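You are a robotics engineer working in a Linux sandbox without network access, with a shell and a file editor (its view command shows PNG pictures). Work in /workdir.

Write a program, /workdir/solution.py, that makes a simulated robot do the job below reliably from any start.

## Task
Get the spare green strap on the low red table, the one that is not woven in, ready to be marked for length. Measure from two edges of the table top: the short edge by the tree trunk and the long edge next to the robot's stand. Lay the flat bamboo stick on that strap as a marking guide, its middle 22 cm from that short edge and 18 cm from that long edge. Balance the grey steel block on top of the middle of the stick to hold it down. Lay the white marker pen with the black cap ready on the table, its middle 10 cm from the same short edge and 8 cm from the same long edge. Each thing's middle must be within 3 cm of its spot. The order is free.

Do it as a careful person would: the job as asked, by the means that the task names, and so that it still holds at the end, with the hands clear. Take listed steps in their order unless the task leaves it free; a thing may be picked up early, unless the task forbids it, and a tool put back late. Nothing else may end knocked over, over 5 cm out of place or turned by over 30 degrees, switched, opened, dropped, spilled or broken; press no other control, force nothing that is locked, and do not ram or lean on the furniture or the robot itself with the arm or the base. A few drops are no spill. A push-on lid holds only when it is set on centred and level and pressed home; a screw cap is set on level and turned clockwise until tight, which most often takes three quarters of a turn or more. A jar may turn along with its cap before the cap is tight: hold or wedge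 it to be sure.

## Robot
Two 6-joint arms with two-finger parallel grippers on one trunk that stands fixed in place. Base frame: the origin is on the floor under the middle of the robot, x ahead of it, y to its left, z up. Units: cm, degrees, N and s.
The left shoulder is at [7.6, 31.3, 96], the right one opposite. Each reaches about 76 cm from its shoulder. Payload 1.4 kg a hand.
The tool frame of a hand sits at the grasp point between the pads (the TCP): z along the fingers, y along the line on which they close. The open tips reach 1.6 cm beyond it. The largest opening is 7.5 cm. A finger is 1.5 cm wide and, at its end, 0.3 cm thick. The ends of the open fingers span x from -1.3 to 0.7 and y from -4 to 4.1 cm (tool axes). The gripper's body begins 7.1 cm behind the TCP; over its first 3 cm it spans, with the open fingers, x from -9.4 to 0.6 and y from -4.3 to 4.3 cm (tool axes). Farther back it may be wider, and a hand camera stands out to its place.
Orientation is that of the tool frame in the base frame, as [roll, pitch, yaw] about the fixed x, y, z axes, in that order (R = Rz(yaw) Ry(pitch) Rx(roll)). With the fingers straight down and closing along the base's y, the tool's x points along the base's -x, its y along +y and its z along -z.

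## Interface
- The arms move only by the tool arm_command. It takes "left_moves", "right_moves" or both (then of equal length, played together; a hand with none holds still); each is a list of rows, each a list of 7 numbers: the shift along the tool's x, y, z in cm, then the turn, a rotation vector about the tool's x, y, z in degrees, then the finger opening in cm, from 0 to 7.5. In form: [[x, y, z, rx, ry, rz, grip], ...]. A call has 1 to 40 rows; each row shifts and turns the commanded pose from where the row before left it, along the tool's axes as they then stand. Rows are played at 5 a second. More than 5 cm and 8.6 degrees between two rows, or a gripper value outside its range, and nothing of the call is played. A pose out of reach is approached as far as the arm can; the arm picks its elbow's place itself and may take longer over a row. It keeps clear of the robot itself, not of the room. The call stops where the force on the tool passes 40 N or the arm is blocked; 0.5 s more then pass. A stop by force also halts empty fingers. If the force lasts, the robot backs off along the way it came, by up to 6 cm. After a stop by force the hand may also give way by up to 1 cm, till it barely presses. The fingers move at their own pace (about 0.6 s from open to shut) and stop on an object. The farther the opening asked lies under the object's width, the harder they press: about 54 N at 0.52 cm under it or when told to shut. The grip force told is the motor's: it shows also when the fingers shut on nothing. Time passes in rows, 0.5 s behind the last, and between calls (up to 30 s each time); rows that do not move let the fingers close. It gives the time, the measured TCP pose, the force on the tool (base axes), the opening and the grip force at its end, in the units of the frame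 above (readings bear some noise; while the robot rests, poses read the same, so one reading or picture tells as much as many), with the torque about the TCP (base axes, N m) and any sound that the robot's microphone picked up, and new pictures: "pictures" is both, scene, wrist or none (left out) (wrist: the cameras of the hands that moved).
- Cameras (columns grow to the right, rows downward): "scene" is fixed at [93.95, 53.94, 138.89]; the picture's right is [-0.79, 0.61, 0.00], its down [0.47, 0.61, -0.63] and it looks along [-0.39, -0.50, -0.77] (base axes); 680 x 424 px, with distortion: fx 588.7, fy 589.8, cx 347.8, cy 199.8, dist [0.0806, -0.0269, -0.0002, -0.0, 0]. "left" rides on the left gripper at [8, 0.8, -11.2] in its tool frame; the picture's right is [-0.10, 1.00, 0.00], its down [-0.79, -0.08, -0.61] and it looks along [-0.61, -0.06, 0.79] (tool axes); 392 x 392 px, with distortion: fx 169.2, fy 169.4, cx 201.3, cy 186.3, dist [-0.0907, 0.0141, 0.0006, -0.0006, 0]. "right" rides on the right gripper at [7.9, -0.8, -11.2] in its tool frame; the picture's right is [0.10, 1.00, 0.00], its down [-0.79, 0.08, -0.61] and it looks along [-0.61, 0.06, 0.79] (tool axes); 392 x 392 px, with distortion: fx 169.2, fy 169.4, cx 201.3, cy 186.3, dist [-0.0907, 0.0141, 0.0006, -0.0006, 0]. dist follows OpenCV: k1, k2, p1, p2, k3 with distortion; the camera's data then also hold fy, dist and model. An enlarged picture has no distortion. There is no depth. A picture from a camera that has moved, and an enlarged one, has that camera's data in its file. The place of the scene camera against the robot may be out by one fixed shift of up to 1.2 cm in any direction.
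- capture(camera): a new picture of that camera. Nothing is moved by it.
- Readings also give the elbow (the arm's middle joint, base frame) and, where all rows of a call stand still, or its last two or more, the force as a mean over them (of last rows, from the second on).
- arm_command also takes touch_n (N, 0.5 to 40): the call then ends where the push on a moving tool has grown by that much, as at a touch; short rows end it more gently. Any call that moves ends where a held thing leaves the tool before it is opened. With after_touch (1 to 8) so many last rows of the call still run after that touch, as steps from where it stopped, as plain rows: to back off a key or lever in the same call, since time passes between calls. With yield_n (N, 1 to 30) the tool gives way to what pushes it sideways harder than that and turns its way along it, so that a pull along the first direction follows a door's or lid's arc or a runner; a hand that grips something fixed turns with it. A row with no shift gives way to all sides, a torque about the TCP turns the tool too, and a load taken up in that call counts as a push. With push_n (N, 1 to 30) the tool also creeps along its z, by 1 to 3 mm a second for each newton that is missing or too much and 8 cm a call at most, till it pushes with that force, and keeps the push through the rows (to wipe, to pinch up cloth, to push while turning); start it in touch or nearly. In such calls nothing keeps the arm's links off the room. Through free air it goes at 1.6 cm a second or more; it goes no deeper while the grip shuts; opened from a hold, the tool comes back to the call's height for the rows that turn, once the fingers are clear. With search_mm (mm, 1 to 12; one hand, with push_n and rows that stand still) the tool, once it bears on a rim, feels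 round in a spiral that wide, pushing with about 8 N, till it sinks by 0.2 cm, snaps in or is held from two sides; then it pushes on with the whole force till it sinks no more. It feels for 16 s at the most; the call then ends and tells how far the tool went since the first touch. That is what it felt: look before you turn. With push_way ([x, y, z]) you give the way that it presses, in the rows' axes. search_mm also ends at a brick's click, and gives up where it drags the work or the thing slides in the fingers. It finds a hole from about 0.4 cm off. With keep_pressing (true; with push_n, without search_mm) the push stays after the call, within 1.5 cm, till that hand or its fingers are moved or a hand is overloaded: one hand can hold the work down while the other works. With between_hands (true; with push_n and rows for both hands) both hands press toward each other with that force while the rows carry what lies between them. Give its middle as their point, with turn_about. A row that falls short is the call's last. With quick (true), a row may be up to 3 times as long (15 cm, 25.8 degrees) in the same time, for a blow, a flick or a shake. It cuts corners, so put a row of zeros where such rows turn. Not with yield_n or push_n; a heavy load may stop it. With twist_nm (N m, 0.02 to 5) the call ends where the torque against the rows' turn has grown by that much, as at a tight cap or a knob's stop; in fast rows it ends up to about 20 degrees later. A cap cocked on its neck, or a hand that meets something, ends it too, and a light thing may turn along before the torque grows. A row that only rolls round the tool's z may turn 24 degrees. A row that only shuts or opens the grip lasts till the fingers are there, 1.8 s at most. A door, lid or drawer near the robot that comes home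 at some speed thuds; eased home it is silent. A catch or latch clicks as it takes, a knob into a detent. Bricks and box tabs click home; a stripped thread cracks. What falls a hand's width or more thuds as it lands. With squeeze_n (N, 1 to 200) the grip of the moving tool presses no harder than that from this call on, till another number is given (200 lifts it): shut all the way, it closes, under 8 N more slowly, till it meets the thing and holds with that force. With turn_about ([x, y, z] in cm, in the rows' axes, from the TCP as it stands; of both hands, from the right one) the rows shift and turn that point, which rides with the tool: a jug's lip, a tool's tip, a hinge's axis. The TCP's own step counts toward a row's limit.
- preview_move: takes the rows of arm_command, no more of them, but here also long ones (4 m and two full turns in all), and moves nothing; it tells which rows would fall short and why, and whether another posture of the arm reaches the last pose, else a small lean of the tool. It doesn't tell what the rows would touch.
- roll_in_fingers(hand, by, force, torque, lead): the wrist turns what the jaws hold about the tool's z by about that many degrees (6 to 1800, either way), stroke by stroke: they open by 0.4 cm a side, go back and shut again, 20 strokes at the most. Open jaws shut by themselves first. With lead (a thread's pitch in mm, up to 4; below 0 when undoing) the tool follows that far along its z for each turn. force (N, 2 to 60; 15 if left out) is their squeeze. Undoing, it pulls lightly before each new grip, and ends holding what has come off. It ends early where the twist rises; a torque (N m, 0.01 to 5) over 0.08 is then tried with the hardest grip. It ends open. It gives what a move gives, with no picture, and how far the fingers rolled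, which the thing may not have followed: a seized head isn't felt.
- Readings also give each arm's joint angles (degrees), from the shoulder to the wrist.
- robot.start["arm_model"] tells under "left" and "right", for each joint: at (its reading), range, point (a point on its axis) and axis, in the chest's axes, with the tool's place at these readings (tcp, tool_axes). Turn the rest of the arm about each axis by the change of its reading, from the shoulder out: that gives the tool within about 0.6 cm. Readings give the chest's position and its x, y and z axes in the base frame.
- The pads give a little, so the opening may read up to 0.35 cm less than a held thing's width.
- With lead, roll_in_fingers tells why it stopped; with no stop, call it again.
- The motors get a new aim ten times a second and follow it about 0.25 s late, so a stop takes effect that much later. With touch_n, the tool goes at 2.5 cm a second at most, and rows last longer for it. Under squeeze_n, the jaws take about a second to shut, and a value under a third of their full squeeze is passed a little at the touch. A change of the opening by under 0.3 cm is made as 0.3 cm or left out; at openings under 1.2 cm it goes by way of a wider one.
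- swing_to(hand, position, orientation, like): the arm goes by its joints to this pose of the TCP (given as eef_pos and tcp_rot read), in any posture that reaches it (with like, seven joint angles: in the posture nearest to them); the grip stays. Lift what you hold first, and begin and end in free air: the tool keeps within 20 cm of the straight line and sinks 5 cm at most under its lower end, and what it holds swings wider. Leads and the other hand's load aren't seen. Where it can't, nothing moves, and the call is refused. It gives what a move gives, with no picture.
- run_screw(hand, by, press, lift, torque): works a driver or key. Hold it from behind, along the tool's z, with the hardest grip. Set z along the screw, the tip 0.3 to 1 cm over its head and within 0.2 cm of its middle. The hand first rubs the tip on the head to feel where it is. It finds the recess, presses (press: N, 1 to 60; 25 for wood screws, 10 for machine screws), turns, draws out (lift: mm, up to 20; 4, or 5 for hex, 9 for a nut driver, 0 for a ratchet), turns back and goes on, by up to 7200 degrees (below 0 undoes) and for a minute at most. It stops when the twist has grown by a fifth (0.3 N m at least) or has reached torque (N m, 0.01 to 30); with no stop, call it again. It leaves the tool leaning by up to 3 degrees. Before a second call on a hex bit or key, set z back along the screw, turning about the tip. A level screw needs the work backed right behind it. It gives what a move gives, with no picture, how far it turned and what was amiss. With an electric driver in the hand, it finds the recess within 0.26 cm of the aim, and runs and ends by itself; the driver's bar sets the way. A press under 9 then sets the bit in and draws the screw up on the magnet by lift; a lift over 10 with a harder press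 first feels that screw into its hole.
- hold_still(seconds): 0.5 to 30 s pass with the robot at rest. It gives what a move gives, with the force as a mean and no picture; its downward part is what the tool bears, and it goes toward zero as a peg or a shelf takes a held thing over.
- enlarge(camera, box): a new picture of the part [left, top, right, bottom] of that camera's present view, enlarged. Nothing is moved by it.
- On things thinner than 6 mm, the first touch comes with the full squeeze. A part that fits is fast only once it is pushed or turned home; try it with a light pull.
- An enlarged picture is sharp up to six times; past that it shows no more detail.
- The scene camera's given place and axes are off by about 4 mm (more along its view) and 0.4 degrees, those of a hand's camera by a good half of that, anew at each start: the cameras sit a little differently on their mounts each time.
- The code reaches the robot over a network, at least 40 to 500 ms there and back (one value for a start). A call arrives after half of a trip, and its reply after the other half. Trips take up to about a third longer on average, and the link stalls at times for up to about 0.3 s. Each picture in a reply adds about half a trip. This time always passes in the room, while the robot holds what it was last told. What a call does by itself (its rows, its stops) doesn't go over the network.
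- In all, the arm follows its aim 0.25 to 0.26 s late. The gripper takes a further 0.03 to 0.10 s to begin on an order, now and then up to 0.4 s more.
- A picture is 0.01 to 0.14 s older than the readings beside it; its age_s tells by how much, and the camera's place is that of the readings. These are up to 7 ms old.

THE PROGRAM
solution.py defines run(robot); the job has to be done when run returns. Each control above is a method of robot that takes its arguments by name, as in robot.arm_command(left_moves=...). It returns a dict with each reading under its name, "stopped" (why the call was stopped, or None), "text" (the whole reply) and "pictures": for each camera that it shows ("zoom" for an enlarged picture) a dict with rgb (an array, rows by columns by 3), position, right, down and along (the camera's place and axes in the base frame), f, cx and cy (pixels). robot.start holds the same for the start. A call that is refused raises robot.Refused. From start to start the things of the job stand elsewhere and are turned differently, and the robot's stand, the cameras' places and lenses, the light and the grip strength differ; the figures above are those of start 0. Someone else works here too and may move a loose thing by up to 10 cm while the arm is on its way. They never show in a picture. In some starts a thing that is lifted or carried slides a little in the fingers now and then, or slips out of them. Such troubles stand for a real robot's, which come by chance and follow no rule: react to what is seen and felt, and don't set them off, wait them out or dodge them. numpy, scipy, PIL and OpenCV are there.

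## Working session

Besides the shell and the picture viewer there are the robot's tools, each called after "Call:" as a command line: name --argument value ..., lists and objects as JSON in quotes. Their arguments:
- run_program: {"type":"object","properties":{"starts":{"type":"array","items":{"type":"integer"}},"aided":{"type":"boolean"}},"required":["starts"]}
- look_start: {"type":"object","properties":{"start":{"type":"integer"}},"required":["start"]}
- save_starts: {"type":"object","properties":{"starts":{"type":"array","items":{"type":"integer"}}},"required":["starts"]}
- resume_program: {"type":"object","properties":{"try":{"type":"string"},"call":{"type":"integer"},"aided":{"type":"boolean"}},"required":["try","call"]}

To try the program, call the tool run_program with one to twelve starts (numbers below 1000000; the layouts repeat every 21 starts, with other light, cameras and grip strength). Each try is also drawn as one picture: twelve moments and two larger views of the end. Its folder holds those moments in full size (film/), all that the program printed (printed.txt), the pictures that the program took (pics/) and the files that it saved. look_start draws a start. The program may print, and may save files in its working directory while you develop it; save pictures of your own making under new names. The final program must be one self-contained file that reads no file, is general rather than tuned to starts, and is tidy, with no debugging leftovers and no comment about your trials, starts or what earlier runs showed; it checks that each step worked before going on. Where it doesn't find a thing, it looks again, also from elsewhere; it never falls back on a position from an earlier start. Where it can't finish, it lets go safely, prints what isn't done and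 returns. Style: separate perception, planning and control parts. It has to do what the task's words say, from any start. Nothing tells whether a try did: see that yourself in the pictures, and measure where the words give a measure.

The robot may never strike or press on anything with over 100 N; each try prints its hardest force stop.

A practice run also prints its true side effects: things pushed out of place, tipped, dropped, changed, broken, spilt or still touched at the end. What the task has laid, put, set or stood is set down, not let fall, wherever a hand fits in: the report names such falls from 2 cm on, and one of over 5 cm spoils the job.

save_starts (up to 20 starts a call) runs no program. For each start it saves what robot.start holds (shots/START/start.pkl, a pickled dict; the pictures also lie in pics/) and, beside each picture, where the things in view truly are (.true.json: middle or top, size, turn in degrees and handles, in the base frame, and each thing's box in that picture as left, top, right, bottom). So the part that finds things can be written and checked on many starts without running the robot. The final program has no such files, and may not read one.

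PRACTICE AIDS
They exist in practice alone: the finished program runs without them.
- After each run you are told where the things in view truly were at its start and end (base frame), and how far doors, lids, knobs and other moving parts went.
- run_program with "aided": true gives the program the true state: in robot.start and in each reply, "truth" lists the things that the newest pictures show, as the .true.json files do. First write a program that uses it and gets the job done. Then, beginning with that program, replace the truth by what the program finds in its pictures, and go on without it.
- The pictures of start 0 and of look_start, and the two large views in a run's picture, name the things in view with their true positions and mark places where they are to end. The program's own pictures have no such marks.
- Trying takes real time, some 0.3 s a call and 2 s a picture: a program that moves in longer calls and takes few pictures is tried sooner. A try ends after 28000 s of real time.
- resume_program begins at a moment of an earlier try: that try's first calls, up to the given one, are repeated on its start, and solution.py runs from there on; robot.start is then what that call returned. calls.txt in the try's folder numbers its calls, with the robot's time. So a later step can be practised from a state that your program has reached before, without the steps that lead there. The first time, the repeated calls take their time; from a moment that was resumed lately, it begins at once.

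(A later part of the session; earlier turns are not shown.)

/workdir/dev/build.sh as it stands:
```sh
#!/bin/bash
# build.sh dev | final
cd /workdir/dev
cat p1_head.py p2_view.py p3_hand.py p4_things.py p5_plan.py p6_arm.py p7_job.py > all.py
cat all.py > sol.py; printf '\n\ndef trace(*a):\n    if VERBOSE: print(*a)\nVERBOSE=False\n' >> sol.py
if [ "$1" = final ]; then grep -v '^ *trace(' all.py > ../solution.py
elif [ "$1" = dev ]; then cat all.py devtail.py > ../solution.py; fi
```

```bash
cd /workdir/dev; cat p3_hand.py p4_things.py; ./build.sh dev
```

```text
def hand_parts(opening):
    """The two fingers and the gripper's body, each as the corners of a convex solid in the tool's frame."""
    inner = opening / 2
    fingers = [np.vstack([box_corners((-0.9, 0.4), side * np.array([inner, inner + 0.3]), (1.6,)),
                          box_corners((-5.8, -0.2), side * np.array([inner - 0.3, inner + 3.6]), (-6.6,))])
               for side in (-1, 1)]
    return fingers + [box_corners((-9.4, 0.8), (-6.5, 6.5), (-7.1, -16.0))]


def settle_view(view, landmarks, pivot, spread):
    """A hand camera's pose corrected so that the table's edges and landmarks fall in place, and how well they do."""
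    guess, red = view.pose, view.colour["red"]
    soft = cv2.GaussianBlur(red if landmarks else unbroken(red), (0, 0), 1.5)
    widenings = (1.0,) if landmarks else (1.0, 1.5, 2.2)
    landmarks = table_edges(view.eye) + landmarks if landmarks else table_edges(view.eye)
    landmarks = landmarks[(landmarks.points - view.eye) @ guess[:3, 2] > 3.0]
    few = landmarks[::max(len(landmarks.points) // 250, 1)]

    def model(x):
        return landmarks, nudged(guess, x, pivot)

    def score(x):
        camera = nudged(guess, x, pivot)
        contrast = sum(edge_contrast(view, soft, few, camera, step) for step in (0.6, 2.0))
        return contrast - 0.01 * np.sum((x / spread) ** 2)

    def fit(x):
        return fit_edges(view, red, model, x, spread, (1.2, 0.9, 0.7, 0.5, 0.4), slack=0.12)

    trials = [fit(np.zeros(6))]
    for widening in widenings:
        trials.append(fit(search(score, widening * spread)))
        x, quality = max(trials, key=lambda trial: trial[1])
        if quality > SURE_FIT:
            break
    return nudged(guess, x, pivot), quality


class Plan:
    """A raster over the table top, for pictures redrawn as seen from straight above."""
    CELL = 0.2
    xs, ys = (np.arange(-half, half, 0.2) for half in TOP / 2 + 4)
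    xy = np.stack(np.meshgrid(xs, ys, indexing="ij"), axis=-1)

    @classmethod
    def draw(cls, view, names, z):
        """The named colour classes at level z, and how well the view shows each cell."""
        points = at_height(cls.xy, z)
        pixels = view.project(points).astype(np.float32)
        ray = view.eye - points
        weight = view.shows(pixels) * view.focal[0] * ray[..., 2] / np.sum(ray ** 2, axis=-1)
        layers = [cv2.remap(view.colour[name], pixels, None, cv2.INTER_LINEAR) for name in names]
        return layers, weight.astype(np.float32) ** 2

    @classmethod
    def merge(cls, views, names, z):
        """The named colour classes at level z as all the views show them, and the cells that are seen."""
        drawn = [cls.draw(view, names, z) for view in views]
        total = sum(weight for _, weight in drawn)
        merged = [sum(layers[k] * weight for layers, weight in drawn) / (total + 1e-6) for k in range(len(names))]
        return merged, total > 1.0

    @classmethod
    def at(cls, layer, xy):
        return sample(layer, (np.asarray(xy)[..., ::-1] - [cls.ys[0], cls.xs[0]]) / cls.CELL)


# How each thing looks from above: (colour class, from, to along its length).
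LOOKS = {"stick": [("yellow", -9.0, 9.0)], "block": [("grey", -6.0, 6.0)],
         "pen": [("white", -5.7, 1.8), ("black", 2.3, 6.6)]}
LEAST_MATCH = {"stick": 0.42, "block": 0.64, "pen": 0.45}
# How far a fit may stray from its start: along, across, in yaw, in height and in pitch.
ROUGHLY_KNOWN, WELL_KNOWN = (1.5, 1.5, 6.0, 0.01, 0.01), (1.5, 1.5, 1.2, 0.01, 0.01)


def match_thing(views, name, foot=0.0):
    """The place on the table that shows most of the thing, and how much it looks like it (1 at best)."""
    height, parts = SIZE[name][2], LOOKS[name]
    layers, seen = Plan.merge(views, [part[0] for part in parts], foot + (height if name == "block" else 0.7 * height))
    layers = [layer[::2, ::2] * seen[::2, ::2] for layer in layers]
    seen, xy = seen[::2, ::2].astype(np.float32), Plan.xy[::2, ::2]
    steps = np.arange(-28, 29) * 2 * Plan.CELL
    window = np.stack(np.meshgrid(steps, steps, indexing="ij"), axis=-1)

    def spread(layer, region):
        return cv2.filter2D(layer, -1, (region / region.sum()).astype(np.float32), borderType=cv2.BORDER_CONSTANT)

    def mean(layer, region, least):
        return spread(layer, region) / np.maximum(spread(seen, region), least)

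    matches = []
    for yaw in np.arange(0, 360 if name == "pen" else 180, 5.0):
        shape = Thing(name, np.zeros(2), yaw)
        along, outside = shape.local(window)[..., 0], shape.distance(window)
        body, ring = ramp(outside, 0.0, -0.4), ramp(np.abs(outside - 1.0), 0.7, 0.3)
        scores = [mean(layer, body * (along >= start) * (along <= end), 0.3 if name == "stick" else 0.6)
                  - 0.8 * mean(layer, ring * (along > start - 1.6) * (along < end + 1.6), 0.3)
                  for layer, (_, start, end) in zip(layers, parts)]
        score = np.where(inside_table(xy) > 1.0, (np.min(scores, axis=0) + np.mean(scores, axis=0)) / 2, -1)
        merit = score * (1 + 0.4 * spread(seen, body))
        cell = np.unravel_index(np.argmax(merit), merit.shape)
        matches.append((merit[cell], Thing(name, xy[cell], yaw, foot), float(score[cell])))
    return max(matches, key=lambda match: match[0])[1:]


def thing_edges(thing, eye):
    """The edges of a thing that stand out when seen from a point, in the thing's own frame."""
    length, width, height = SIZE[thing.name]
    eye = apply(np.linalg.inv(thing.frame), eye)
    xs = np.linspace(-1, 1, 36) * (length / 2 - 0.4)
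    half = np.interp(np.abs(xs), (7.0, 9.0), (0.98, 0.62)) if thing.name == "stick" else np.full(len(xs), width / 2)
    points, outward = [], []
    for side in (-1, 1):
        ys, z = side * half, 0.0 if thing.name == "stick" and side * eye[1] > width / 2 else height
        if thing.name == "pen":
            toward = np.arctan2(eye[1], eye[2] - height / 2)
            ys, z = ys * np.cos(toward), (1 - side * np.sin(toward)) * height / 2
        points += [[x, y, z] for x, y in zip(xs, ys)]
        outward += [[0, side]] * len(xs)
        z = 0.0 if side * eye[0] > length / 2 and thing.name != "block" else height
        points += [[side * length / 2, y, z] for y in np.linspace(-1, 1, 10) * (1.5 if thing.name == "block" else 0.3)]
        outward += [[side, 0]] * 10
    return Edges.level(points, np.array(outward, float))


def fit_thing(view, thing, spread=ROUGHLY_KNOWN):
    """The thing's place made exact from its edges, and the share of them that fit."""
    colour = view.colour
    field = {"stick": colour["yellow"], "block": 0.6 * colour["grey"] + 0.4 * colour["white"],
             "pen": np.maximum(colour["grey"], colour["black"])}[thing.name]
    edges = thing_edges(thing, view.eye)

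    def shifted(x):
        return replace(thing.shifted(*x[:2]), yaw=thing.yaw + x[2], foot=thing.foot + x[3])

    def model(x):
        return edges.moved(shifted(x).frame @ pose(turn([0, x[4], 0]))), view.pose

    x, quality = fit_edges(view, field, model, np.zeros(5), spread, (1.2, 1.0, 0.8, 0.6, 0.4, 0.3), slack=0.08)
    return shifted(x), quality


def find_thing(views, name):
    """The thing, wherever it lies on the table, with the quality of its fit; (None, 0) if it is not seen."""
    rough, score = match_thing(views, name)
    trace("match", rough, score)
    return measure_thing(views, rough) if score > LEAST_MATCH[name] else (None, 0.0)


def measure_thing(views, rough, spread=ROUGHLY_KNOWN):
    """The fit of a roughly known thing in the view that shows it best, with its quality."""
    def merit(view, quality):
        shown = view.shows(view.project(at_height(rough.rim(), rough.top))).mean()
        return quality * (shown + 0.3) / np.sum((view.eye[:2] - rough.xy) ** 2 + view.eye[2] ** 2 / 2)

    fits = [fit_thing(view, rough, spread) for view in views]
    return fits[np.argmax([merit(view, quality) for view, (_, quality) in zip(views, fits)])]


def find_again(view, thing):
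    """The thing in a close view, or None if it is not about where it was."""
    fits = [fit_thing(view, thing)]
    rough, score = match_thing([view], thing.name, thing.foot)
    if score > LEAST_MATCH[thing.name]:
        fits.append(fit_thing(view, rough))
    found, quality = max(fits, key=lambda fit: fit[1])
    trace("again", score, *fits)
    stayed = np.linalg.norm(found.xy - thing.xy) < 2.5 and abs(wrap(found.yaw - thing.yaw, 180)) < 12
    return found if quality > LEAST_FIT and stayed else None


def find_held(view, expected):
    """A thing between the fingers, where it may have slid down or along; as expected if it is not made out."""
    height = SIZE[expected.name][2]
    starts = [replace(expected.shifted(along, 0.0), foot=expected.foot - share * height)
              for along, share in ((0.0, 0.0), (0.0, 0.3), (0.0, 0.6), (-1.5, 0.0), (1.5, 0.0))]
    fits = [fit_thing(view, start, (1.0, 0.3, 0.6, 0.25 * height, 4.0)) for start in starts]
    held, quality = max(fits, key=lambda fit: fit[1] - 0.04 * np.linalg.norm((fit[0].frame - expected.frame)[:3, 3]))
    trace("truth", "held", held, quality, expected)
    return held if quality > LEAST_FIT else expected


def find_strap(views):
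    """The green strap that passes the stick's spot, straightened over a stick's length; None if not seen."""
    (green,), seen = Plan.merge(views, ["green"], SIZE["strap"][2])
    seen = seen.astype(np.float32)
    alongs, offsets = np.arange(-16.0, 16.0, 0.5)[:, None, None], np.arange(-7.0, 7.01, 0.1)
    ridge = np.interp(np.abs(np.arange(-15, 16) * 0.1), (0.5, 1.0), (1.0, -1.0))

    def trial(yaw, bow):
        xy = STICK_SPOT + alongs * direction(yaw) + (offsets[:, None] + bow * alongs ** 2) * direction(yaw + 90)
        shown = Plan.at(seen, xy)
        profile = np.sum(Plan.at(green, xy) * shown, axis=0) / np.maximum(shown.sum(axis=0), 20)
        score = np.convolve(profile, ridge, "valid") / ridge[ridge > 0].sum()
        return score.max(), yaw, offsets[15 + np.argmax(score)] + 25 * bow

    _, rough, _ = max(trial(yaw, 0.0) for yaw in np.arange(-90.0, 90.0, 2.0))
    score, yaw, offset = max(trial(rough + more, bow)
                             for more in np.arange(-5, 5.1, 0.5) for bow in np.arange(-5, 6) * 0.001)
    trace("strap", score, yaw, offset)
    return Thing("strap", STICK_SPOT + offset * direction(yaw + 90), yaw) if score > 0.25 else None


def strap_edges(red, usable):
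    """The straps' edges on the table top, as landmarks for the hand cameras."""
    red = cv2.GaussianBlur(red, (0, 0), 1.0)
    rise = np.stack(np.gradient(red, Plan.CELL), axis=-1)
    steep = np.linalg.norm(rise, axis=-1)
    cells = np.argwhere(usable & (np.abs(red - 0.5) < 0.15) & (steep > 0.7))
    cells = tuple(cells[np.unique(cells // 4, axis=0, return_index=True)[1]].T)
    outward = -rise[cells] / steep[cells][:, None]
    return Edges.level(at_height(Plan.xy[cells] + outward * ((red[cells] - 0.5) / steep[cells])[:, None], 0.1), outward)


@dataclass
class Layout:
    """All that lies on the table: the loose things, the spare strap, a raster of all straps and their edges."""
    stick: Thing
    block: Thing
    pen: Thing
    strap: Thing
    straps: np.ndarray
    landmarks: Edges
    worst_fit: float

    def others(self, name=None):
        return [thing for thing in (self.stick, self.block, self.pen) if thing.name != name]


def lies_on(thing, below):
    along, across = np.abs(below.local(thing.xy))
    return along < SIZE[below.name][0] / 2 and across < SIZE[below.name][1] / 2 + 0.5


def find_stick(views, block, last_seen):
    """As find_thing, for the stick, which the block may hide: where it was last seen, or in line with the block."""
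    if last_seen and lies_on(block, last_seen):
        stick, quality = measure_thing(views, last_seen, WELL_KNOWN)
        trace("under", stick, quality)
        if quality > GOOD_FIT:
            return stick, quality
    in_the_open = find_thing(views, "stick")
    stick, quality = measure_thing(views, Thing("stick", block.xy, block.yaw))
    return (stick, quality) if in_the_open[1] < SURE_FIT < quality else in_the_open


def read_layout(views, earlier):
    """The layout that the views show, or else the name of what they do not show."""
    block, block_fit = find_thing(views, "block")
    if block is None:
        return "block"
    bare = [view.without([block.corners(0.2), replace(block, foot=0.8).corners(0.2)]) for view in views]
    stick, stick_fit = find_stick(bare, block, earlier and earlier.stick)
    pen, pen_fit = find_thing(bare, "pen")
    if stick is None or pen is None:
        return "pen" if stick else "stick"
    bare = [view.without([stick.corners(0.2), pen.corners(0.2)]) for view in bare]
    strap = find_strap(bare)
    if strap is None:
        return "spare strap"
    stick = replace(stick, foot=strap.top if lies_on(stick, strap) else 0.0)
    if lies_on(block, stick):
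        block = measure_thing(views, replace(block, foot=stick.top))[0]
    (red,), seen = Plan.merge(bare, ["red"], strap.top)
    usable = ndimage.binary_erosion(seen, iterations=4) & (inside_table(Plan.xy) > 1.5)
    return Layout(stick, block, pen, strap, (1 - red) * usable, strap_edges(red, usable),
                  min(stick_fit, block_fit, pen_fit))
```

Call:
run_program --starts '[223]' --aided true

```text
start 223: the program ran to its end; ended at 1167 s after 648 calls; force stops 0; side effects: none; picture: runs/030_start223/film.png
truly, at the start (base frame, cm): bamboo packing stick middle [42.0, 14.4, 52.3], turned 180.0 degrees; red table top top [55.0, -15.0, 52.0], turned 88.0 degrees; steel weight middle [45.7, -1.3, 53.3], turned 90.0 degrees; marker pen middle [55.6, -38.2, 52.9], turned 90.0 degrees; spare strap on the red table middle [49.5, -5.3, 52.1], its own corners [[36.2, -10.7, 52.0], [60.9, -2.4, 52.1], [73.4, 4.6, 52.3], [24.5, -11.7, 52.4]], 100% lying open; second long strap on the red table middle [58.7, -25.8, 52.1], its own corners [[34.4, -30.6, 52.1], [83.4, -24.1, 52.3], [78.7, -22.9, 52.1], [50.7, -25.5, 52.1]], 100% lying open; fourth long strap on the red table middle [61.1, -21.6, 52.1], its own corners [[37.5, -23.4, 52.1], [84.8, -21.4, 51.9], [84.8, -19.9, 51.9], [37.4, -21.9, 52.1]], 100% lying open; low table middle [55.0, -15.0, 26.0], turned 88.0 degrees; far cross strap on the red table middle [61.8, -28.8, 52.2], its own corners [[63.4, -41.5, 52.0], [62.4, -18.7, 52.2], [59.2, -2.0, 52.2], [60.7, -55.6, 52.7]], 100% lying open; first long strap on the red table middle [62.6, -27.0, 52.1], its own corners [[39.7, -30.3, 52.0], [85.7, -25.3, 51.5], [85.6, -23.8, 51.5], [39.5, -28.8, 52.0]], 100% lying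 open; third long strap on the red table middle [64.2, -23.4, 52.6], its own corners [[42.4, -25.6, 52.7], [86.2, -23.8, 52.8], [76.5, -22.0, 52.8], [49.3, -23.3, 52.7]], 100% lying open; middle cross strap on the red table middle [64.8, -25.7, 52.1], its own corners [[65.9, -45.3, 52.1], [64.8, -6.1, 52.3], [63.4, -6.1, 52.3], [64.4, -45.3, 52.1]], 100% lying open; near cross strap on the red table middle [68.0, -22.9, 52.3], its own corners [[70.5, -41.7, 52.1], [67.1, -3.3, 52.2], [64.2, 3.2, 54.1], [69.1, -49.5, 52.9]], 100% lying open
truly, at the end (base frame, cm): bamboo packing stick middle [52.2, -5.1, 53.0], turned 2.0 degrees; red table top top [55.0, -15.0, 52.0], turned 88.0 degrees; steel weight middle [45.7, -17.2, 53.2], turned 17.0 degrees; marker pen middle [55.6, -38.2, 52.9], turned 90.0 degrees; spare strap on the red table middle [50.1, -4.9, 52.1], its own corners [[36.5, -9.2, 52.0], [61.8, -3.0, 52.1], [74.8, 3.0, 52.3], [24.7, -9.2, 52.4]], 100% lying open; second long strap on the red table middle [58.8, -26.4, 52.1], its own corners [[34.5, -31.2, 52.1], [83.5, -24.7, 52.1], [78.8, -23.5, 52.1], [50.8, -26.1, 52.1]], 100% lying open; fourth long strap on the red table middle [61.2, -22.1, 52.1], its own corners [[37.6, -24.0, 52.1], [84.9, -22.0, 51.9], [84.9, -20.5, 51.9], [37.6, -22.5, 52.1]], 100% lying open; far cross strap on the red table middle [61.9, -29.4, 52.2], its own corners [[63.5, -42.1, 52.0], [62.5, -19.3, 52.2], [59.3, -2.6, 52.2], [60.8, -56.2, 52.7]], 100% lying open; first long strap on the red table middle [62.7, -27.5, 52.1], its own corners [[39.8, -30.7, 52.0], [85.8, -26.0, 51.4], [85.7, -24.5, 51.4], [39.6, -29.3, 52.0]], 100% lying open; low table middle [55.0, -15.0, 26.0], turned 88.0 degrees; third long strap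 on the red table middle [64.4, -24.0, 52.6], its own corners [[42.5, -26.1, 52.6], [86.3, -24.4, 52.8], [76.6, -22.6, 52.8], [49.4, -23.9, 52.6]], 100% lying open; middle cross strap on the red table middle [64.9, -26.3, 52.2], its own corners [[66.0, -45.9, 52.1], [65.0, -6.6, 52.3], [63.5, -6.7, 52.3], [64.5, -45.9, 52.1]], 100% lying open; near cross strap on the red table middle [68.1, -23.5, 52.3], its own corners [[70.6, -42.3, 52.1], [67.2, -3.9, 52.2], [64.3, 2.6, 54.1], [69.2, -50.1, 52.9]], 100% lying open
Looking again: the fingers did not get down beside the stick
Looking again: the stick is not where it was
Looking again: the stick is not where it was
Looking again: the fingers did not shut on the stick
Looking again: the fingers did not shut on the stick
Looking again: the fingers did not shut on the stick
Looking again: the stick is not where it was
Looking again: the fingers did not shut on the stick
Looking again: the fingers did not shut on the stick
Looking again: the fingers did not shut on the stick
Not done: the steel block is not balanced on the stick.
Not done: the marker pen does not lie at its spot.
```

```bash
cd /workdir; grep -v '^  send' runs/030_start223/out.txt | cut -c1-230 | head -230
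```

```text
  look#1 l q0.89 err [-0.77 -1.22  1.83  1.29  1.23 -0.99]
  look#2 r q0.90 err [-0.71  0.02  0.69  0.61 -3.42 -2.08]
match block(-10.00,12.90 y90.0 f0.00) 0.95
match stick(-14.00,28.50 y5.0 f0.00) 0.92
match pen(0.80,-23.10 y95.0 f0.00) 0.71
strap 0.67 21.50 -0.05
[5s] layout stick(-13.89,28.60 y2.1 f0.00) block(-9.99,13.00 y92.2 f0.00) pen(0.86,-22.99 y89.7 f-0.00) strap(-3.98,9.45 y21.5 f0.00) ['stick', 'block', 'pen']
      TRUE s(-14.0,28.9 y182 f-0.05 t0) b(-9.8,13.4 y92 f0.05 t0) p(1.4,-23.2 y92 f-0.00 t0) strap(-30.6,2.2 18.4,18.9)
move right block(-9.99,13.00 y92.2 f0.00) h92 o0.0 t20 l0 -> block(-10.00,-2.00 y0.0 f0.00) h0 o0.0 t20 l0 cost 4.3
  look#3 r q0.90 err [-0.04 -2.29  1.08 -0.24 -3.11  2.36]
again 0.97 [block(-9.97,12.91 y91.2 f0.00) 0.88] [block(-9.97,12.91 y91.2 f0.00) 0.88]
  look#4 r q0.93 err [ 0.29 -2.4   1.05 -0.02 -2.79  2.55]
again 0.98 [block(-9.89,12.94 y91.3 f0.00) 0.89] [block(-9.89,12.94 y91.3 f0.00) 0.89]
truth before grip block(-9.89,12.94 y91.3 f0.00)
      TRUE s(-14.0,28.9 y182 f-0.05 t0) b(-9.8,13.4 y92 f0.05 t0) p(1.4,-23.2 y92 f-0.00 t0) strap(-30.6,2.2 18.4,18.9)
truth gripped block(-9.81,12.94 y91.5 f0.00)
      TRUE s(-14.0,28.9 y182 f-0.05 t0) b(-9.6,13.4 y92 f0.05 t0) p(1.4,-23.2 y92 f-0.00 t0) strap(-30.5,2.2 18.5,18.9)
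  look#5 r q0.87 err [-0.11 -1.32  0.53  0.84 -3.02 -3.79]
truth held block(-10.30,-0.38 y1.5 f2.27) 0.85 block(-10.33,-0.17 y1.6 f2.16)
      TRUE s(-14.0,28.9 y182 f-0.05 t0) b(-10.3,-0.3 y2 f2.55 t7) p(1.4,-23.2 y92 f-0.00 t0) strap(-30.5,2.2 18.5,18.9)
  look#6 r q0.85 err [-0.01 -1.37  0.42 -0.16 -3.1  -3.58]
truth held block(-10.19,-1.93 y-0.3 f0.88) 0.99 block(-10.04,-2.01 y-0.1 f0.92)
      TRUE s(-14.0,28.9 y182 f-0.05 t0) b(-10.0,-1.8 y0 f1.25 t2) p(1.4,-23.2 y92 f-0.00 t0) strap(-30.5,2.2 18.5,18.9)
truth down block(-10.36,-1.96 y-0.3 f-0.50) block(-10.00,-2.00 y0.0 f0.00)
      TRUE s(-14.0,28.9 y182 f-0.05 t0) b(-10.1,-1.8 y0 f0.15 t1) p(1.4,-23.2 y92 f-0.00 t0) strap(-30.5,2.2 18.5,18.9)
miss 0.00
truth opened
      TRUE s(-14.0,28.9 y182 f-0.05 t0) b(-10.1,-1.8 y0 f-0.05 t0) p(1.4,-23.2 y92 f-0.00 t0) strap(-30.5,2.2 18.5,18.9)
truth risen
      TRUE s(-14.0,28.9 y182 f-0.05 t0) b(-10.1,-1.8 y0 f-0.05 t0) p(1.4,-23.2 y92 f-0.00 t0) strap(-30.5,2.2 18.5,18.9)
  look#7 l q0.92 err [-0.75 -1.06  1.96  1.23  1.36 -0.98]
  look#8 r q0.87 err [-0.74 -0.24  0.4   0.31 -3.25 -2.08]
match block(-10.40,-1.90 y0.0 f0.00) 0.98
match stick(-14.00,28.50 y0.0 f0.00) 0.90
match pen(0.40,-23.10 y95.0 f0.00) 0.72
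strap 0.74 21.00 -0.15
[78s] layout stick(-13.85,28.71 y2.1 f0.00) block(-10.63,-1.93 y0.3 f-0.00) pen(0.79,-22.97 y90.3 f-0.00) strap(-3.95,9.36 y21.0 f0.00) ['stick', 'block', 'pen']
      TRUE s(-14.0,28.9 y182 f-0.05 t0) b(-10.1,-1.8 y0 f-0.05 t0) p(1.4,-23.2 y92 f-0.00 t0) strap(-30.5,2.2 18.5,18.9)
move right stick(-13.85,28.71 y2.1 f0.00) h2 o-3.0 t30 l0 -> stick(-3.95,9.36 y21.0 f0.10) h21 o-3.0 t30 l0 cost 3.9
  look#9 r q0.74 err [ 0.59 -2.41  1.17  0.07 -0.59 -5.55]
again 0.94 [stick(-14.16,29.08 y1.8 f0.00) 1.00] [stick(-14.16,29.09 y1.8 f0.00) 1.00]
  look#10 r q0.68 err [ 1.29 -2.6   0.91 -0.36 -0.25 -5.89]
again 0.91 [stick(-13.42,29.07 y1.4 f0.00) 0.93] [stick(-13.39,29.07 y1.4 f0.00) 0.93]
truth before grip stick(-13.42,29.07 y1.4 f0.00)
      TRUE s(-14.0,28.9 y182 f-0.05 t0) b(-10.1,-1.8 y0 f-0.05 t0) p(1.4,-23.2 y92 f-0.00 t0) strap(-30.5,2.2 18.5,18.9)
truth risen
      TRUE s(-14.1,28.9 y-178 f-0.05 t0) b(-10.1,-1.8 y0 f-0.05 t0) p(1.4,-23.2 y92 f-0.00 t0) strap(-30.5,2.2 18.5,18.9)
interrupted the fingers did not get down beside the stick
  look#11 l q0.90 err [-0.79 -1.12  2.    1.29  1.32 -0.97]
  look#12 r q0.82 err [-0.65 -0.27  0.47  0.18 -3.37 -2.19]
match block(-10.40,-1.90 y0.0 f0.00) 0.98
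match stick(-14.40,28.50 y5.0 f0.00) 0.90
match pen(0.80,-23.50 y95.0 f0.00) 0.79
strap 0.72 21.00 -0.15
  look#13 l q0.86 err [-0.43 -0.52  2.09  1.14  1.57 -0.51]
  look#14 r q0.84 err [-0.21  0.1   1.35 -0.04 -4.7   2.46]
match block(-10.40,-1.90 y0.0 f0.00) 0.95
match stick(-14.00,28.90 y0.0 f0.00) 0.90
match pen(0.80,-23.10 y90.0 f0.00) 0.79
strap 0.67 21.00 -0.05
[124s] layout stick(-13.89,28.98 y2.2 f0.00) block(-10.60,-1.86 y0.2 f-0.00) pen(1.25,-23.26 y90.3 f-0.00) strap(-3.98,9.45 y21.0 f0.00) ['stick', 'block', 'pen']
      TRUE s(-14.1,28.9 y-178 f-0.05 t0) b(-10.1,-1.8 y0 f-0.05 t0) p(1.4,-23.2 y92 f-0.00 t0) strap(-30.5,2.2 18.5,18.9)
move left stick(-13.89,28.98 y2.2 f0.00) h2 o0.0 t20 l0 -> stick(-12.00,18.00 y60.0 f0.00) h-120 o0.0 t20 l0 cost 4.5
  look#15 l q0.81 err [-0.7  -0.58  2.1   0.66  1.32 -1.25]
again 0.94 [stick(-13.84,29.01 y2.0 f0.00) 0.99] [stick(-13.86,29.03 y2.0 f0.00) 1.00]
  look#16 l q0.72 err [-0.78 -0.48  1.96  0.69  1.33 -1.48]
again 0.93 [stick(-13.76,29.01 y2.2 f0.00) 0.90] [stick(-13.76,29.01 y2.1 f0.00) 0.93]
truth before grip stick(-13.76,29.01 y2.1 f0.00)
      TRUE s(-14.1,28.9 y-178 f-0.05 t0) b(-10.1,-1.8 y0 f-0.05 t0) p(1.4,-23.2 y92 f-0.00 t0) strap(-30.5,2.2 18.5,18.9)
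truth gripped stick(-13.76,28.88 y2.4 f0.00)
      TRUE s(-14.1,28.7 y181 f0.05 t0) b(-10.1,-1.8 y0 f-0.05 t0) p(1.4,-23.2 y92 f-0.00 t0) strap(-30.5,2.2 18.5,18.9)
  look#17 l q0.80 err [ 0.15 -0.28  1.79  0.78  0.15  1.17]
truth held stick(-10.59,18.63 y-119.6 f4.32) 0.98 stick(-10.75,18.16 y-119.5 f4.25)
      TRUE s(-10.7,18.7 y60 f4.25 t4) b(-10.1,-1.8 y0 f-0.05 t0) p(1.4,-23.2 y92 f-0.00 t0) strap(-30.5,2.2 18.5,18.9)
  look#18 l q0.83 err [-0.16 -0.67  1.46  1.06  0.71  1.32]
truth held stick(-12.40,17.54 y-120.4 f0.45) 0.98 stick(-12.21,17.57 y-120.3 f0.75)
      TRUE s(-12.1,18.1 y59 f0.95 t1) b(-10.1,-1.8 y0 f-0.05 t0) p(1.4,-23.2 y92 f-0.00 t0) strap(-30.5,2.2 18.5,18.9)
truth down stick(-12.67,17.61 y-120.5 f0.05) stick(-12.00,18.00 y60.0 f0.00)
      TRUE s(-12.3,18.2 y59 f0.65 t1) b(-10.1,-1.8 y0 f-0.05 t0) p(1.4,-23.2 y92 f-0.00 t0) strap(-30.5,2.2 18.5,18.9)
miss 0.00
truth opened
      TRUE s(-12.3,18.2 y59 f-0.05 t0) b(-10.1,-1.8 y0 f-0.05 t0) p(1.4,-23.2 y92 f-0.00 t0) strap(-30.5,2.2 18.5,18.9)
truth risen
      TRUE s(-12.3,18.2 y59 f-0.05 t0) b(-10.1,-1.8 y0 f-0.05 t0) p(1.4,-23.2 y92 f-0.00 t0) strap(-30.5,2.2 18.5,18.9)
  look#19 l q0.89 err [-0.73 -1.32  1.88  0.99  0.94 -0.88]
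  look#20 r q0.94 err [-0.66 -0.06  0.73  0.1  -3.55 -2.16]
match block(-10.40,-1.90 y0.0 f0.00) 0.97
match stick(-12.40,18.10 y60.0 f0.00) 0.93
match pen(0.80,-23.10 y95.0 f0.00) 0.73
strap 0.66 21.50 -0.05
[189s] layout stick(-12.38,17.71 y59.2 f0.00) block(-10.53,-1.63 y0.1 f-0.00) pen(1.04,-22.76 y91.6 f-0.00) strap(-3.98,9.45 y21.5 f0.00) ['stick', 'block', 'pen']
      TRUE s(-12.3,18.2 y59 f-0.05 t0) b(-10.1,-1.8 y0 f-0.05 t0) p(1.4,-23.2 y92 f-0.00 t0) strap(-30.5,2.2 18.5,18.9)
move right stick(-12.38,17.71 y59.2 f0.00) h59 o0.0 t20 l0 -> stick(-3.98,9.45 y21.5 f0.10) h22 o0.0 t20 l0 cost 0.1
  look#21 r q0.91 err [ 0.4  -2.36  0.78 -0.41 -3.88 -0.7 ]
again 0.94 [stick(-12.52,18.02 y59.0 f0.00) 0.99] [stick(-12.52,18.02 y59.0 f0.00) 1.00]
  look#22 r q0.73 err [ 0.68 -2.32  0.76 -0.27 -4.22 -0.94]
again 0.92 [stick(-12.45,18.01 y58.7 f-0.00) 1.00] [stick(-12.45,18.01 y58.7 f-0.00) 1.00]
truth before grip stick(-12.45,18.01 y58.7 f-0.00)
      TRUE s(-12.3,18.2 y59 f-0.05 t0) b(-10.1,-1.8 y0 f-0.05 t0) p(1.4,-23.2 y92 f-0.00 t0) strap(-30.5,2.2 18.5,18.9)
truth gripped stick(-12.47,18.02 y58.7 f-0.00)
      TRUE s(-12.2,18.1 y59 f-0.05 t0) b(-10.1,-1.8 y0 f-0.05 t0) p(1.4,-23.2 y92 f-0.00 t0) strap(-30.5,2.2 18.5,18.9)
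  look#23 r q0.77 err [-0.12 -1.51  0.55  0.71 -3.08 -3.  ]
truth held stick(-3.72,11.00 y22.8 f6.44) 0.95 stick(-3.88,11.11 y22.5 f6.50)
      TRUE s(-3.4,11.1 y22 f6.65 t3) b(-10.1,-1.8 y0 f-0.05 t0) p(1.4,-23.2 y92 f-0.00 t0) strap(-30.5,2.2 18.5,18.9)
  look#24 r q0.86 err [ 0.13 -1.6   0.56  0.87 -3.28 -3.  ]
truth held stick(-3.60,9.28 y21.3 f1.67) 0.93 stick(-3.66,9.25 y21.3 f1.67)
      TRUE s(-3.6,9.5 y20 f1.95 t3) b(-10.1,-1.8 y0 f-0.05 t0) p(1.4,-23.2 y92 f-0.00 t0) strap(-30.5,2.2 18.5,18.9)
truth down stick(-3.60,9.28 y21.3 f1.67) stick(-3.98,9.45 y21.5 f0.10)
      TRUE s(-3.6,9.5 y20 f1.95 t3) b(-10.1,-1.8 y0 f-0.05 t0) p(1.4,-23.2 y92 f-0.00 t0) strap(-30.5,2.2 18.5,18.9)
  look#25 r q0.86 err [ 0.34 -1.68  0.5   0.49 -3.1  -2.77]
truth held stick(-3.37,9.20 y20.9 f1.61) 0.92 stick(-3.39,9.19 y20.9 f1.61)
      TRUE s(-3.5,9.5 y20 f1.95 t3) b(-10.1,-1.8 y0 f-0.05 t0) p(1.4,-23.2 y92 f-0.00 t0) strap(-30.5,2.2 18.5,18.9)
miss -0.46
  look#26 r q0.91 err [-0.06 -1.53  0.39  0.52 -3.2  -3.05]
truth held stick(-3.47,9.60 y20.7 f4.59) 0.79 stick(-3.39,9.57 y20.5 f4.64)
      TRUE s(-3.2,9.7 y20 f4.85 t4) b(-10.1,-1.8 y0 f-0.05 t0) p(1.4,-23.2 y92 f-0.00 t0) strap(-30.5,2.2 18.5,18.9)
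  look#27 r q0.85 err [ 0.11 -1.65  0.55  0.3  -3.31 -3.09]
truth held stick(-3.43,9.70 y21.0 f3.14) 0.81 stick(-3.47,9.69 y20.9 f3.18)
      TRUE s(-3.2,9.8 y20 f3.45 t4) b(-10.1,-1.8 y0 f-0.05 t0) p(1.4,-23.2 y92 f-0.00 t0) strap(-30.5,2.2 18.5,18.9)
truth down stick(-3.43,9.70 y21.0 f3.14) stick(-3.98,9.45 y21.5 f0.10)
      TRUE s(-3.2,9.8 y20 f3.45 t4) b(-10.1,-1.8 y0 f-0.05 t0) p(1.4,-23.2 y92 f-0.00 t0) strap(-30.5,2.2 18.5,18.9)
  look#28 r q0.85 err [ 0.12 -1.62  0.55  0.22 -3.32 -3.11]
truth held stick(-3.43,9.73 y20.9 f3.09) 0.75 stick(-3.42,9.73 y20.9 f3.14)
      TRUE s(-3.2,9.8 y20 f3.45 t4) b(-10.1,-1.8 y0 f-0.05 t0) p(1.4,-23.2 y92 f-0.00 t0) strap(-30.5,2.2 18.5,18.9)
miss 0.05
truth opened
      TRUE s(-3.1,9.8 y20 f0.15 t0) b(-10.1,-1.8 y0 f-0.05 t0) p(1.4,-23.2 y92 f-0.00 t0) strap(-30.6,2.2 18.5,18.9)
truth risen
      TRUE s(-3.1,9.8 y20 f0.15 t0) b(-10.1,-1.8 y0 f-0.05 t0) p(1.4,-23.2 y92 f-0.00 t0) strap(-30.6,2.2 18.5,18.9)
  look#29 l q0.92 err [-0.69 -1.07  2.02  1.23  1.25 -0.94]
  look#30 r q0.93 err [-0.92 -0.37  0.21  0.26 -2.85 -2.14]
match block(-10.40,-1.90 y0.0 f0.00) 0.97
match stick(-3.60,9.30 y20.0 f0.00) 0.94
match pen(0.40,-23.10 y95.0 f0.00) 0.72
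strap 0.72 21.00 -0.25
[255s] layout stick(-2.99,9.38 y19.8 f0.10) block(-10.70,-2.01 y0.7 f-0.00) pen(0.74,-22.84 y90.8 f-0.00) strap(-3.91,9.27 y21.0 f0.00) ['block', 'pen']
      TRUE s(-3.1,9.8 y20 f0.15 t0) b(-10.1,-1.8 y0 f-0.05 t0) p(1.4,-23.2 y92 f-0.00 t0) strap(-30.6,2.2 18.5,18.9)
move right block(-10.70,-2.01 y0.7 f-0.00) h1 o0.0 t25 l0 -> block(-3.02,9.47 y19.8 f0.80) h20 o0.0 t25 l0 cost 0.1
  look#31 r q0.89 err [-0.01 -1.34  0.54 -0.23 -2.9  -3.33]
again 1.00 [block(-10.53,-1.92 y-0.1 f-0.00) 1.00] [block(-10.53,-1.92 y-0.1 f-0.00) 1.00]
  look#32 r q0.81 err [-0.   -1.49  0.67  0.07 -2.85 -3.57]
again 1.00 [block(-10.78,-1.98 y0.3 f-0.00) 1.00] [block(-10.78,-1.98 y0.3 f-0.00) 1.00]
truth before grip block(-10.78,-1.98 y0.3 f-0.00)
      TRUE s(-3.1,9.8 y20 f0.15 t0) b(-10.1,-1.8 y0 f-0.05 t0) p(1.4,-23.2 y92 f-0.00 t0) strap(-30.6,2.2 18.5,18.9)
truth gripped block(-10.78,-1.94 y0.1 f-0.00)
      TRUE s(-3.1,9.8 y20 f0.15 t0) b(-10.1,-1.8 y0 f0.05 t0) p(1.4,-23.2 y92 f-0.00 t0) strap(-30.6,2.2 18.5,18.9)
  look#33 r q0.92 err [-0.29 -1.8   0.09 -0.03 -3.53 -2.89]
truth held block(-1.79,9.43 y19.1 f4.88) 0.92 block(-1.82,9.54 y19.1 f5.26)
      TRUE s(-3.1,9.8 y20 f0.15 t0) b(-1.0,9.9 y18 f5.15 t3) p(1.4,-23.2 y92 f-0.00 t0) strap(-30.6,2.2 18.5,18.9)
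support stick(-3.07,9.61 y19.9 f0.10) 1.00
  look#34 r q0.91 err [-0.22 -1.94  0.12  0.39 -3.48 -2.7 ]
truth held block(-2.74,10.01 y21.2 f3.75) 0.84 block(-3.07,9.92 y21.3 f3.67)
      TRUE s(-3.1,9.8 y20 f0.15 t0) b(-2.3,10.4 y21 f3.95 t2) p(1.4,-23.2 y92 f-0.00 t0) strap(-30.6,2.2 18.5,18.9)
support stick(-3.04,9.53 y19.9 f0.10) 0.63
truth down block(-5.08,8.46 y20.5 f2.37) block(-3.05,9.55 y19.9 f0.80)
      TRUE s(-3.1,9.8 y20 f0.15 t0) b(-4.9,8.9 y20 f2.65 t4) p(1.4,-23.2 y92 f-0.00 t0) strap(-30.6,2.2 18.5,18.9)
  look#35 r q0.88 err [-0.01 -1.68  0.31  0.07 -3.97 -2.9 ]
truth held block(-4.96,8.70 y19.8 f2.40) 0.90 block(-4.86,8.72 y20.2 f2.56)
      TRUE s(-3.1,9.8 y20 f0.15 t0) b(-4.9,8.9 y20 f2.65 t4) p(1.4,-23.2 y92 f-0.00 t0) strap(-30.6,2.2 18.5,18.9)
support stick(-3.16,9.57 y19.8 f0.10) 1.00
miss -0.21
truth opened
      TRUE s(-3.3,10.1 y17 f0.25 t15) b(-4.1,8.0 y16 f0.45 t15) p(1.4,-23.2 y92 f-0.00 t0) strap(-30.6,2.7 18.4,19.0)
truth risen
      TRUE s(-3.3,10.1 y17 f0.25 t15) b(-4.1,8.0 y16 f0.45 t15) p(1.4,-23.2 y92 f-0.00 t0) strap(-30.6,2.7 18.4,19.0)
  look#36 l q0.91 err [-0.7  -1.13  2.02  1.28  1.28 -0.94]
  look#37 r q0.91 err [-0.92 -0.43  0.12  0.25 -2.81 -2.14]
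match block(-4.00,7.30 y15.0 f0.00) 0.79
match stick(-1.20,10.50 y20.0 f0.00) 0.56
match pen(0.40,-23.10 y95.0 f0.00) 0.72
strap 0.62 20.50 -0.05
  look#38 l q0.88 err [-0.42 -0.56  2.09  1.1   1.56 -0.52]
  look#39 r q0.83 err [-0.85  0.14  0.82  0.2  -3.58  1.29]
match block(-4.40,7.30 y15.0 f0.00) 0.77
match stick(-1.60,10.50 y15.0 f0.00) 0.71
match pen(0.80,-23.10 y95.0 f0.00) 0.77
strap 0.73 21.00 0.22
  look#40 l q0.91 err [-0.86 -1.29  1.43  1.52  1.35 -1.17]
  look#41 r q0.88 err [-1.    0.16  0.69  0.54 -3.23 -1.25]
match block(-4.40,7.30 y15.0 f0.00) 0.78
match stick(-1.20,10.10 y20.0 f0.00) 0.65
match pen(0.80,-23.10 y95.0 f0.00) 0.77
strap 0.73 21.00 0.05
[332s] layout stick(-2.43,9.61 y18.9 f0.10) block(-4.09,7.16 y16.3 f-0.00) pen(1.01,-23.29 y91.0 f-0.00) strap(-4.02,9.55 y21.0 f0.00) ['block', 'pen']
      TRUE s(-3.3,10.1 y17 f0.25 t15) b(-4.1,8.0 y16 f0.45 t15) p(1.4,-23.2 y92 f-0.00 t0) strap(-30.6,2.7 18.4,19.0)
move right block(-4.09,7.16 y16.3 f-0.00) h16 o0.0 t25 l0 -> block(-2.50,9.80 y18.9 f0.80) h19 o0.0 t25 l0 cost 0.1
  look#42 r q0.93 err [ 0.14 -1.75  0.41  0.05 -2.86 -2.73]
again 0.93 [block(-3.97,7.63 y15.9 f0.00) 0.86] [block(-3.96,7.63 y15.9 f0.00) 0.86]
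  look#43 r q0.88 err [ 0.38 -1.92  0.5   0.41 -3.18 -2.93]
again 0.90 [block(-3.87,7.48 y16.2 f0.00) 0.85] [block(-3.87,7.48 y16.2 f0.00) 0.85]
truth before grip block(-3.87,7.48 y16.2 f0.00)
      TRUE s(-3.3,10.1 y17 f0.25 t15) b(-4.1,8.0 y16 f0.45 t15) p(1.4,-23.2 y92 f-0.00 t0) strap(-30.6,2.7 18.4,19.0)
truth gripped block(-4.20,8.56 y16.8 f0.00)
      TRUE s(-3.2,10.8 y18 f0.05 t3) b(-4.1,9.2 y17 f0.65 t4) p(1.4,-23.2 y92 f-0.00 t0) strap(-30.0,0.8 18.5,18.7)
  look#44 r q0.90 err [-0.17 -1.53 -0.2   0.84 -2.74 -2.72]
truth held block(-1.36,10.89 y19.0 f5.52) 0.91 block(-1.44,10.96 y18.9 f5.53)
      TRUE s(-3.1,10.9 y18 f0.05 t5) b(-0.9,11.0 y18 f6.35 t3) p(1.4,-23.2 y92 f-0.00 t0) strap(-30.0,0.6 18.5,18.8)
support stick(-2.34,9.35 y19.2 f0.10) 0.38
  look#45 r q0.94 err [ 0.01 -1.55 -0.49  0.72 -3.   -2.79]
truth held block(-2.91,9.34 y17.4 f5.58) 0.90 block(-2.88,9.36 y17.4 f5.69)
      TRUE s(-3.1,10.9 y18 f0.05 t5) b(-2.6,9.5 y16 f6.65 t5) p(1.4,-23.2 y92 f-0.00 t0) strap(-30.0,0.6 18.5,18.8)
  look#46 r q0.88 err [ 0.25 -1.45 -0.16  0.67 -3.4  -2.94]
truth held block(-4.16,8.43 y16.7 f2.28) 0.67 block(-4.16,8.44 y16.6 f2.62)
      TRUE s(-3.1,10.9 y18 f0.05 t5) b(-4.0,8.5 y16 f3.55 t5) p(1.4,-23.2 y92 f-0.00 t0) strap(-30.0,0.6 18.5,18.8)
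truth down block(-6.71,7.10 y16.0 f0.94) block(-4.20,8.56 y16.8 f0.00)
      TRUE s(-3.1,10.9 y18 f0.05 t5) b(-6.7,7.1 y15 f2.35 t1) p(1.4,-23.2 y92 f-0.00 t0) strap(-30.0,0.6 18.5,18.8)
miss 0.00
truth opened
      TRUE s(-3.4,12.4 y22 f-0.05 t0) b(-6.7,7.5 y17 f0.05 t0) p(1.4,-23.2 y92 f-0.00 t0) strap(-30.0,0.8 18.5,18.8)
truth risen
      TRUE s(-3.4,12.4 y22 f-0.05 t0) b(-6.7,7.5 y17 f0.05 t0) p(1.4,-23.2 y92 f-0.00 t0) strap(-30.0,0.8 18.5,18.8)
interrupted the stick is not where it was
  look#47 l q0.93 err [-0.75 -1.01  1.83  1.24  1.42 -1.05]
  look#48 r q0.94 err [-0.84 -0.37  0.03  0.3  -2.96 -2.05]
match block(-7.20,6.90 y15.0 f0.00) 0.92
under stick(-0.94,10.65 y19.2 f0.10) 0.38
match stick(-3.60,12.10 y20.0 f0.00) 0.91
match pen(0.40,-23.10 y95.0 f0.00) 0.71
strap 0.70 23.00 -0.78
  look#49 l q0.87 err [-0.49 -0.51  1.97  1.13  1.71 -0.56]
  look#50 r q0.85 err [-0.86  0.12  0.75  0.16 -3.53  1.31]
match block(-6.80,7.30 y15.0 f0.00) 0.93
under stick(-1.05,10.89 y19.2 f0.10) 0.33
match stick(-3.60,12.10 y20.0 f0.00) 0.93
match pen(0.80,-23.10 y95.0 f0.00) 0.77
strap 0.71 23.00 -0.60
[403s] layout stick(-3.46,11.80 y22.8 f0.00) block(-6.85,7.20 y17.3 f-0.00) pen(0.99,-23.24 y90.8 f-0.00) strap(-3.77,8.95 y23.0 f0.00) ['stick', 'block', 'pen']
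      TRUE s(-3.4,12.4 y22 f-0.05 t0) b(-6.7,7.5 y17 f0.05 t0) p(1.4,-23.2 y92 f-0.00 t0) strap(-30.0,0.8 18.5,18.8)
move right block(-6.85,7.20 y17.3 f-0.00) h17 o0.0 t20 l0 -> block(-8.00,-2.00 y15.0 f0.00) h15 o0.0 t20 l0 cost 39.5
  look#51 r q0.92 err [ 0.18 -1.78  0.66  0.15 -3.06 -2.81]
```

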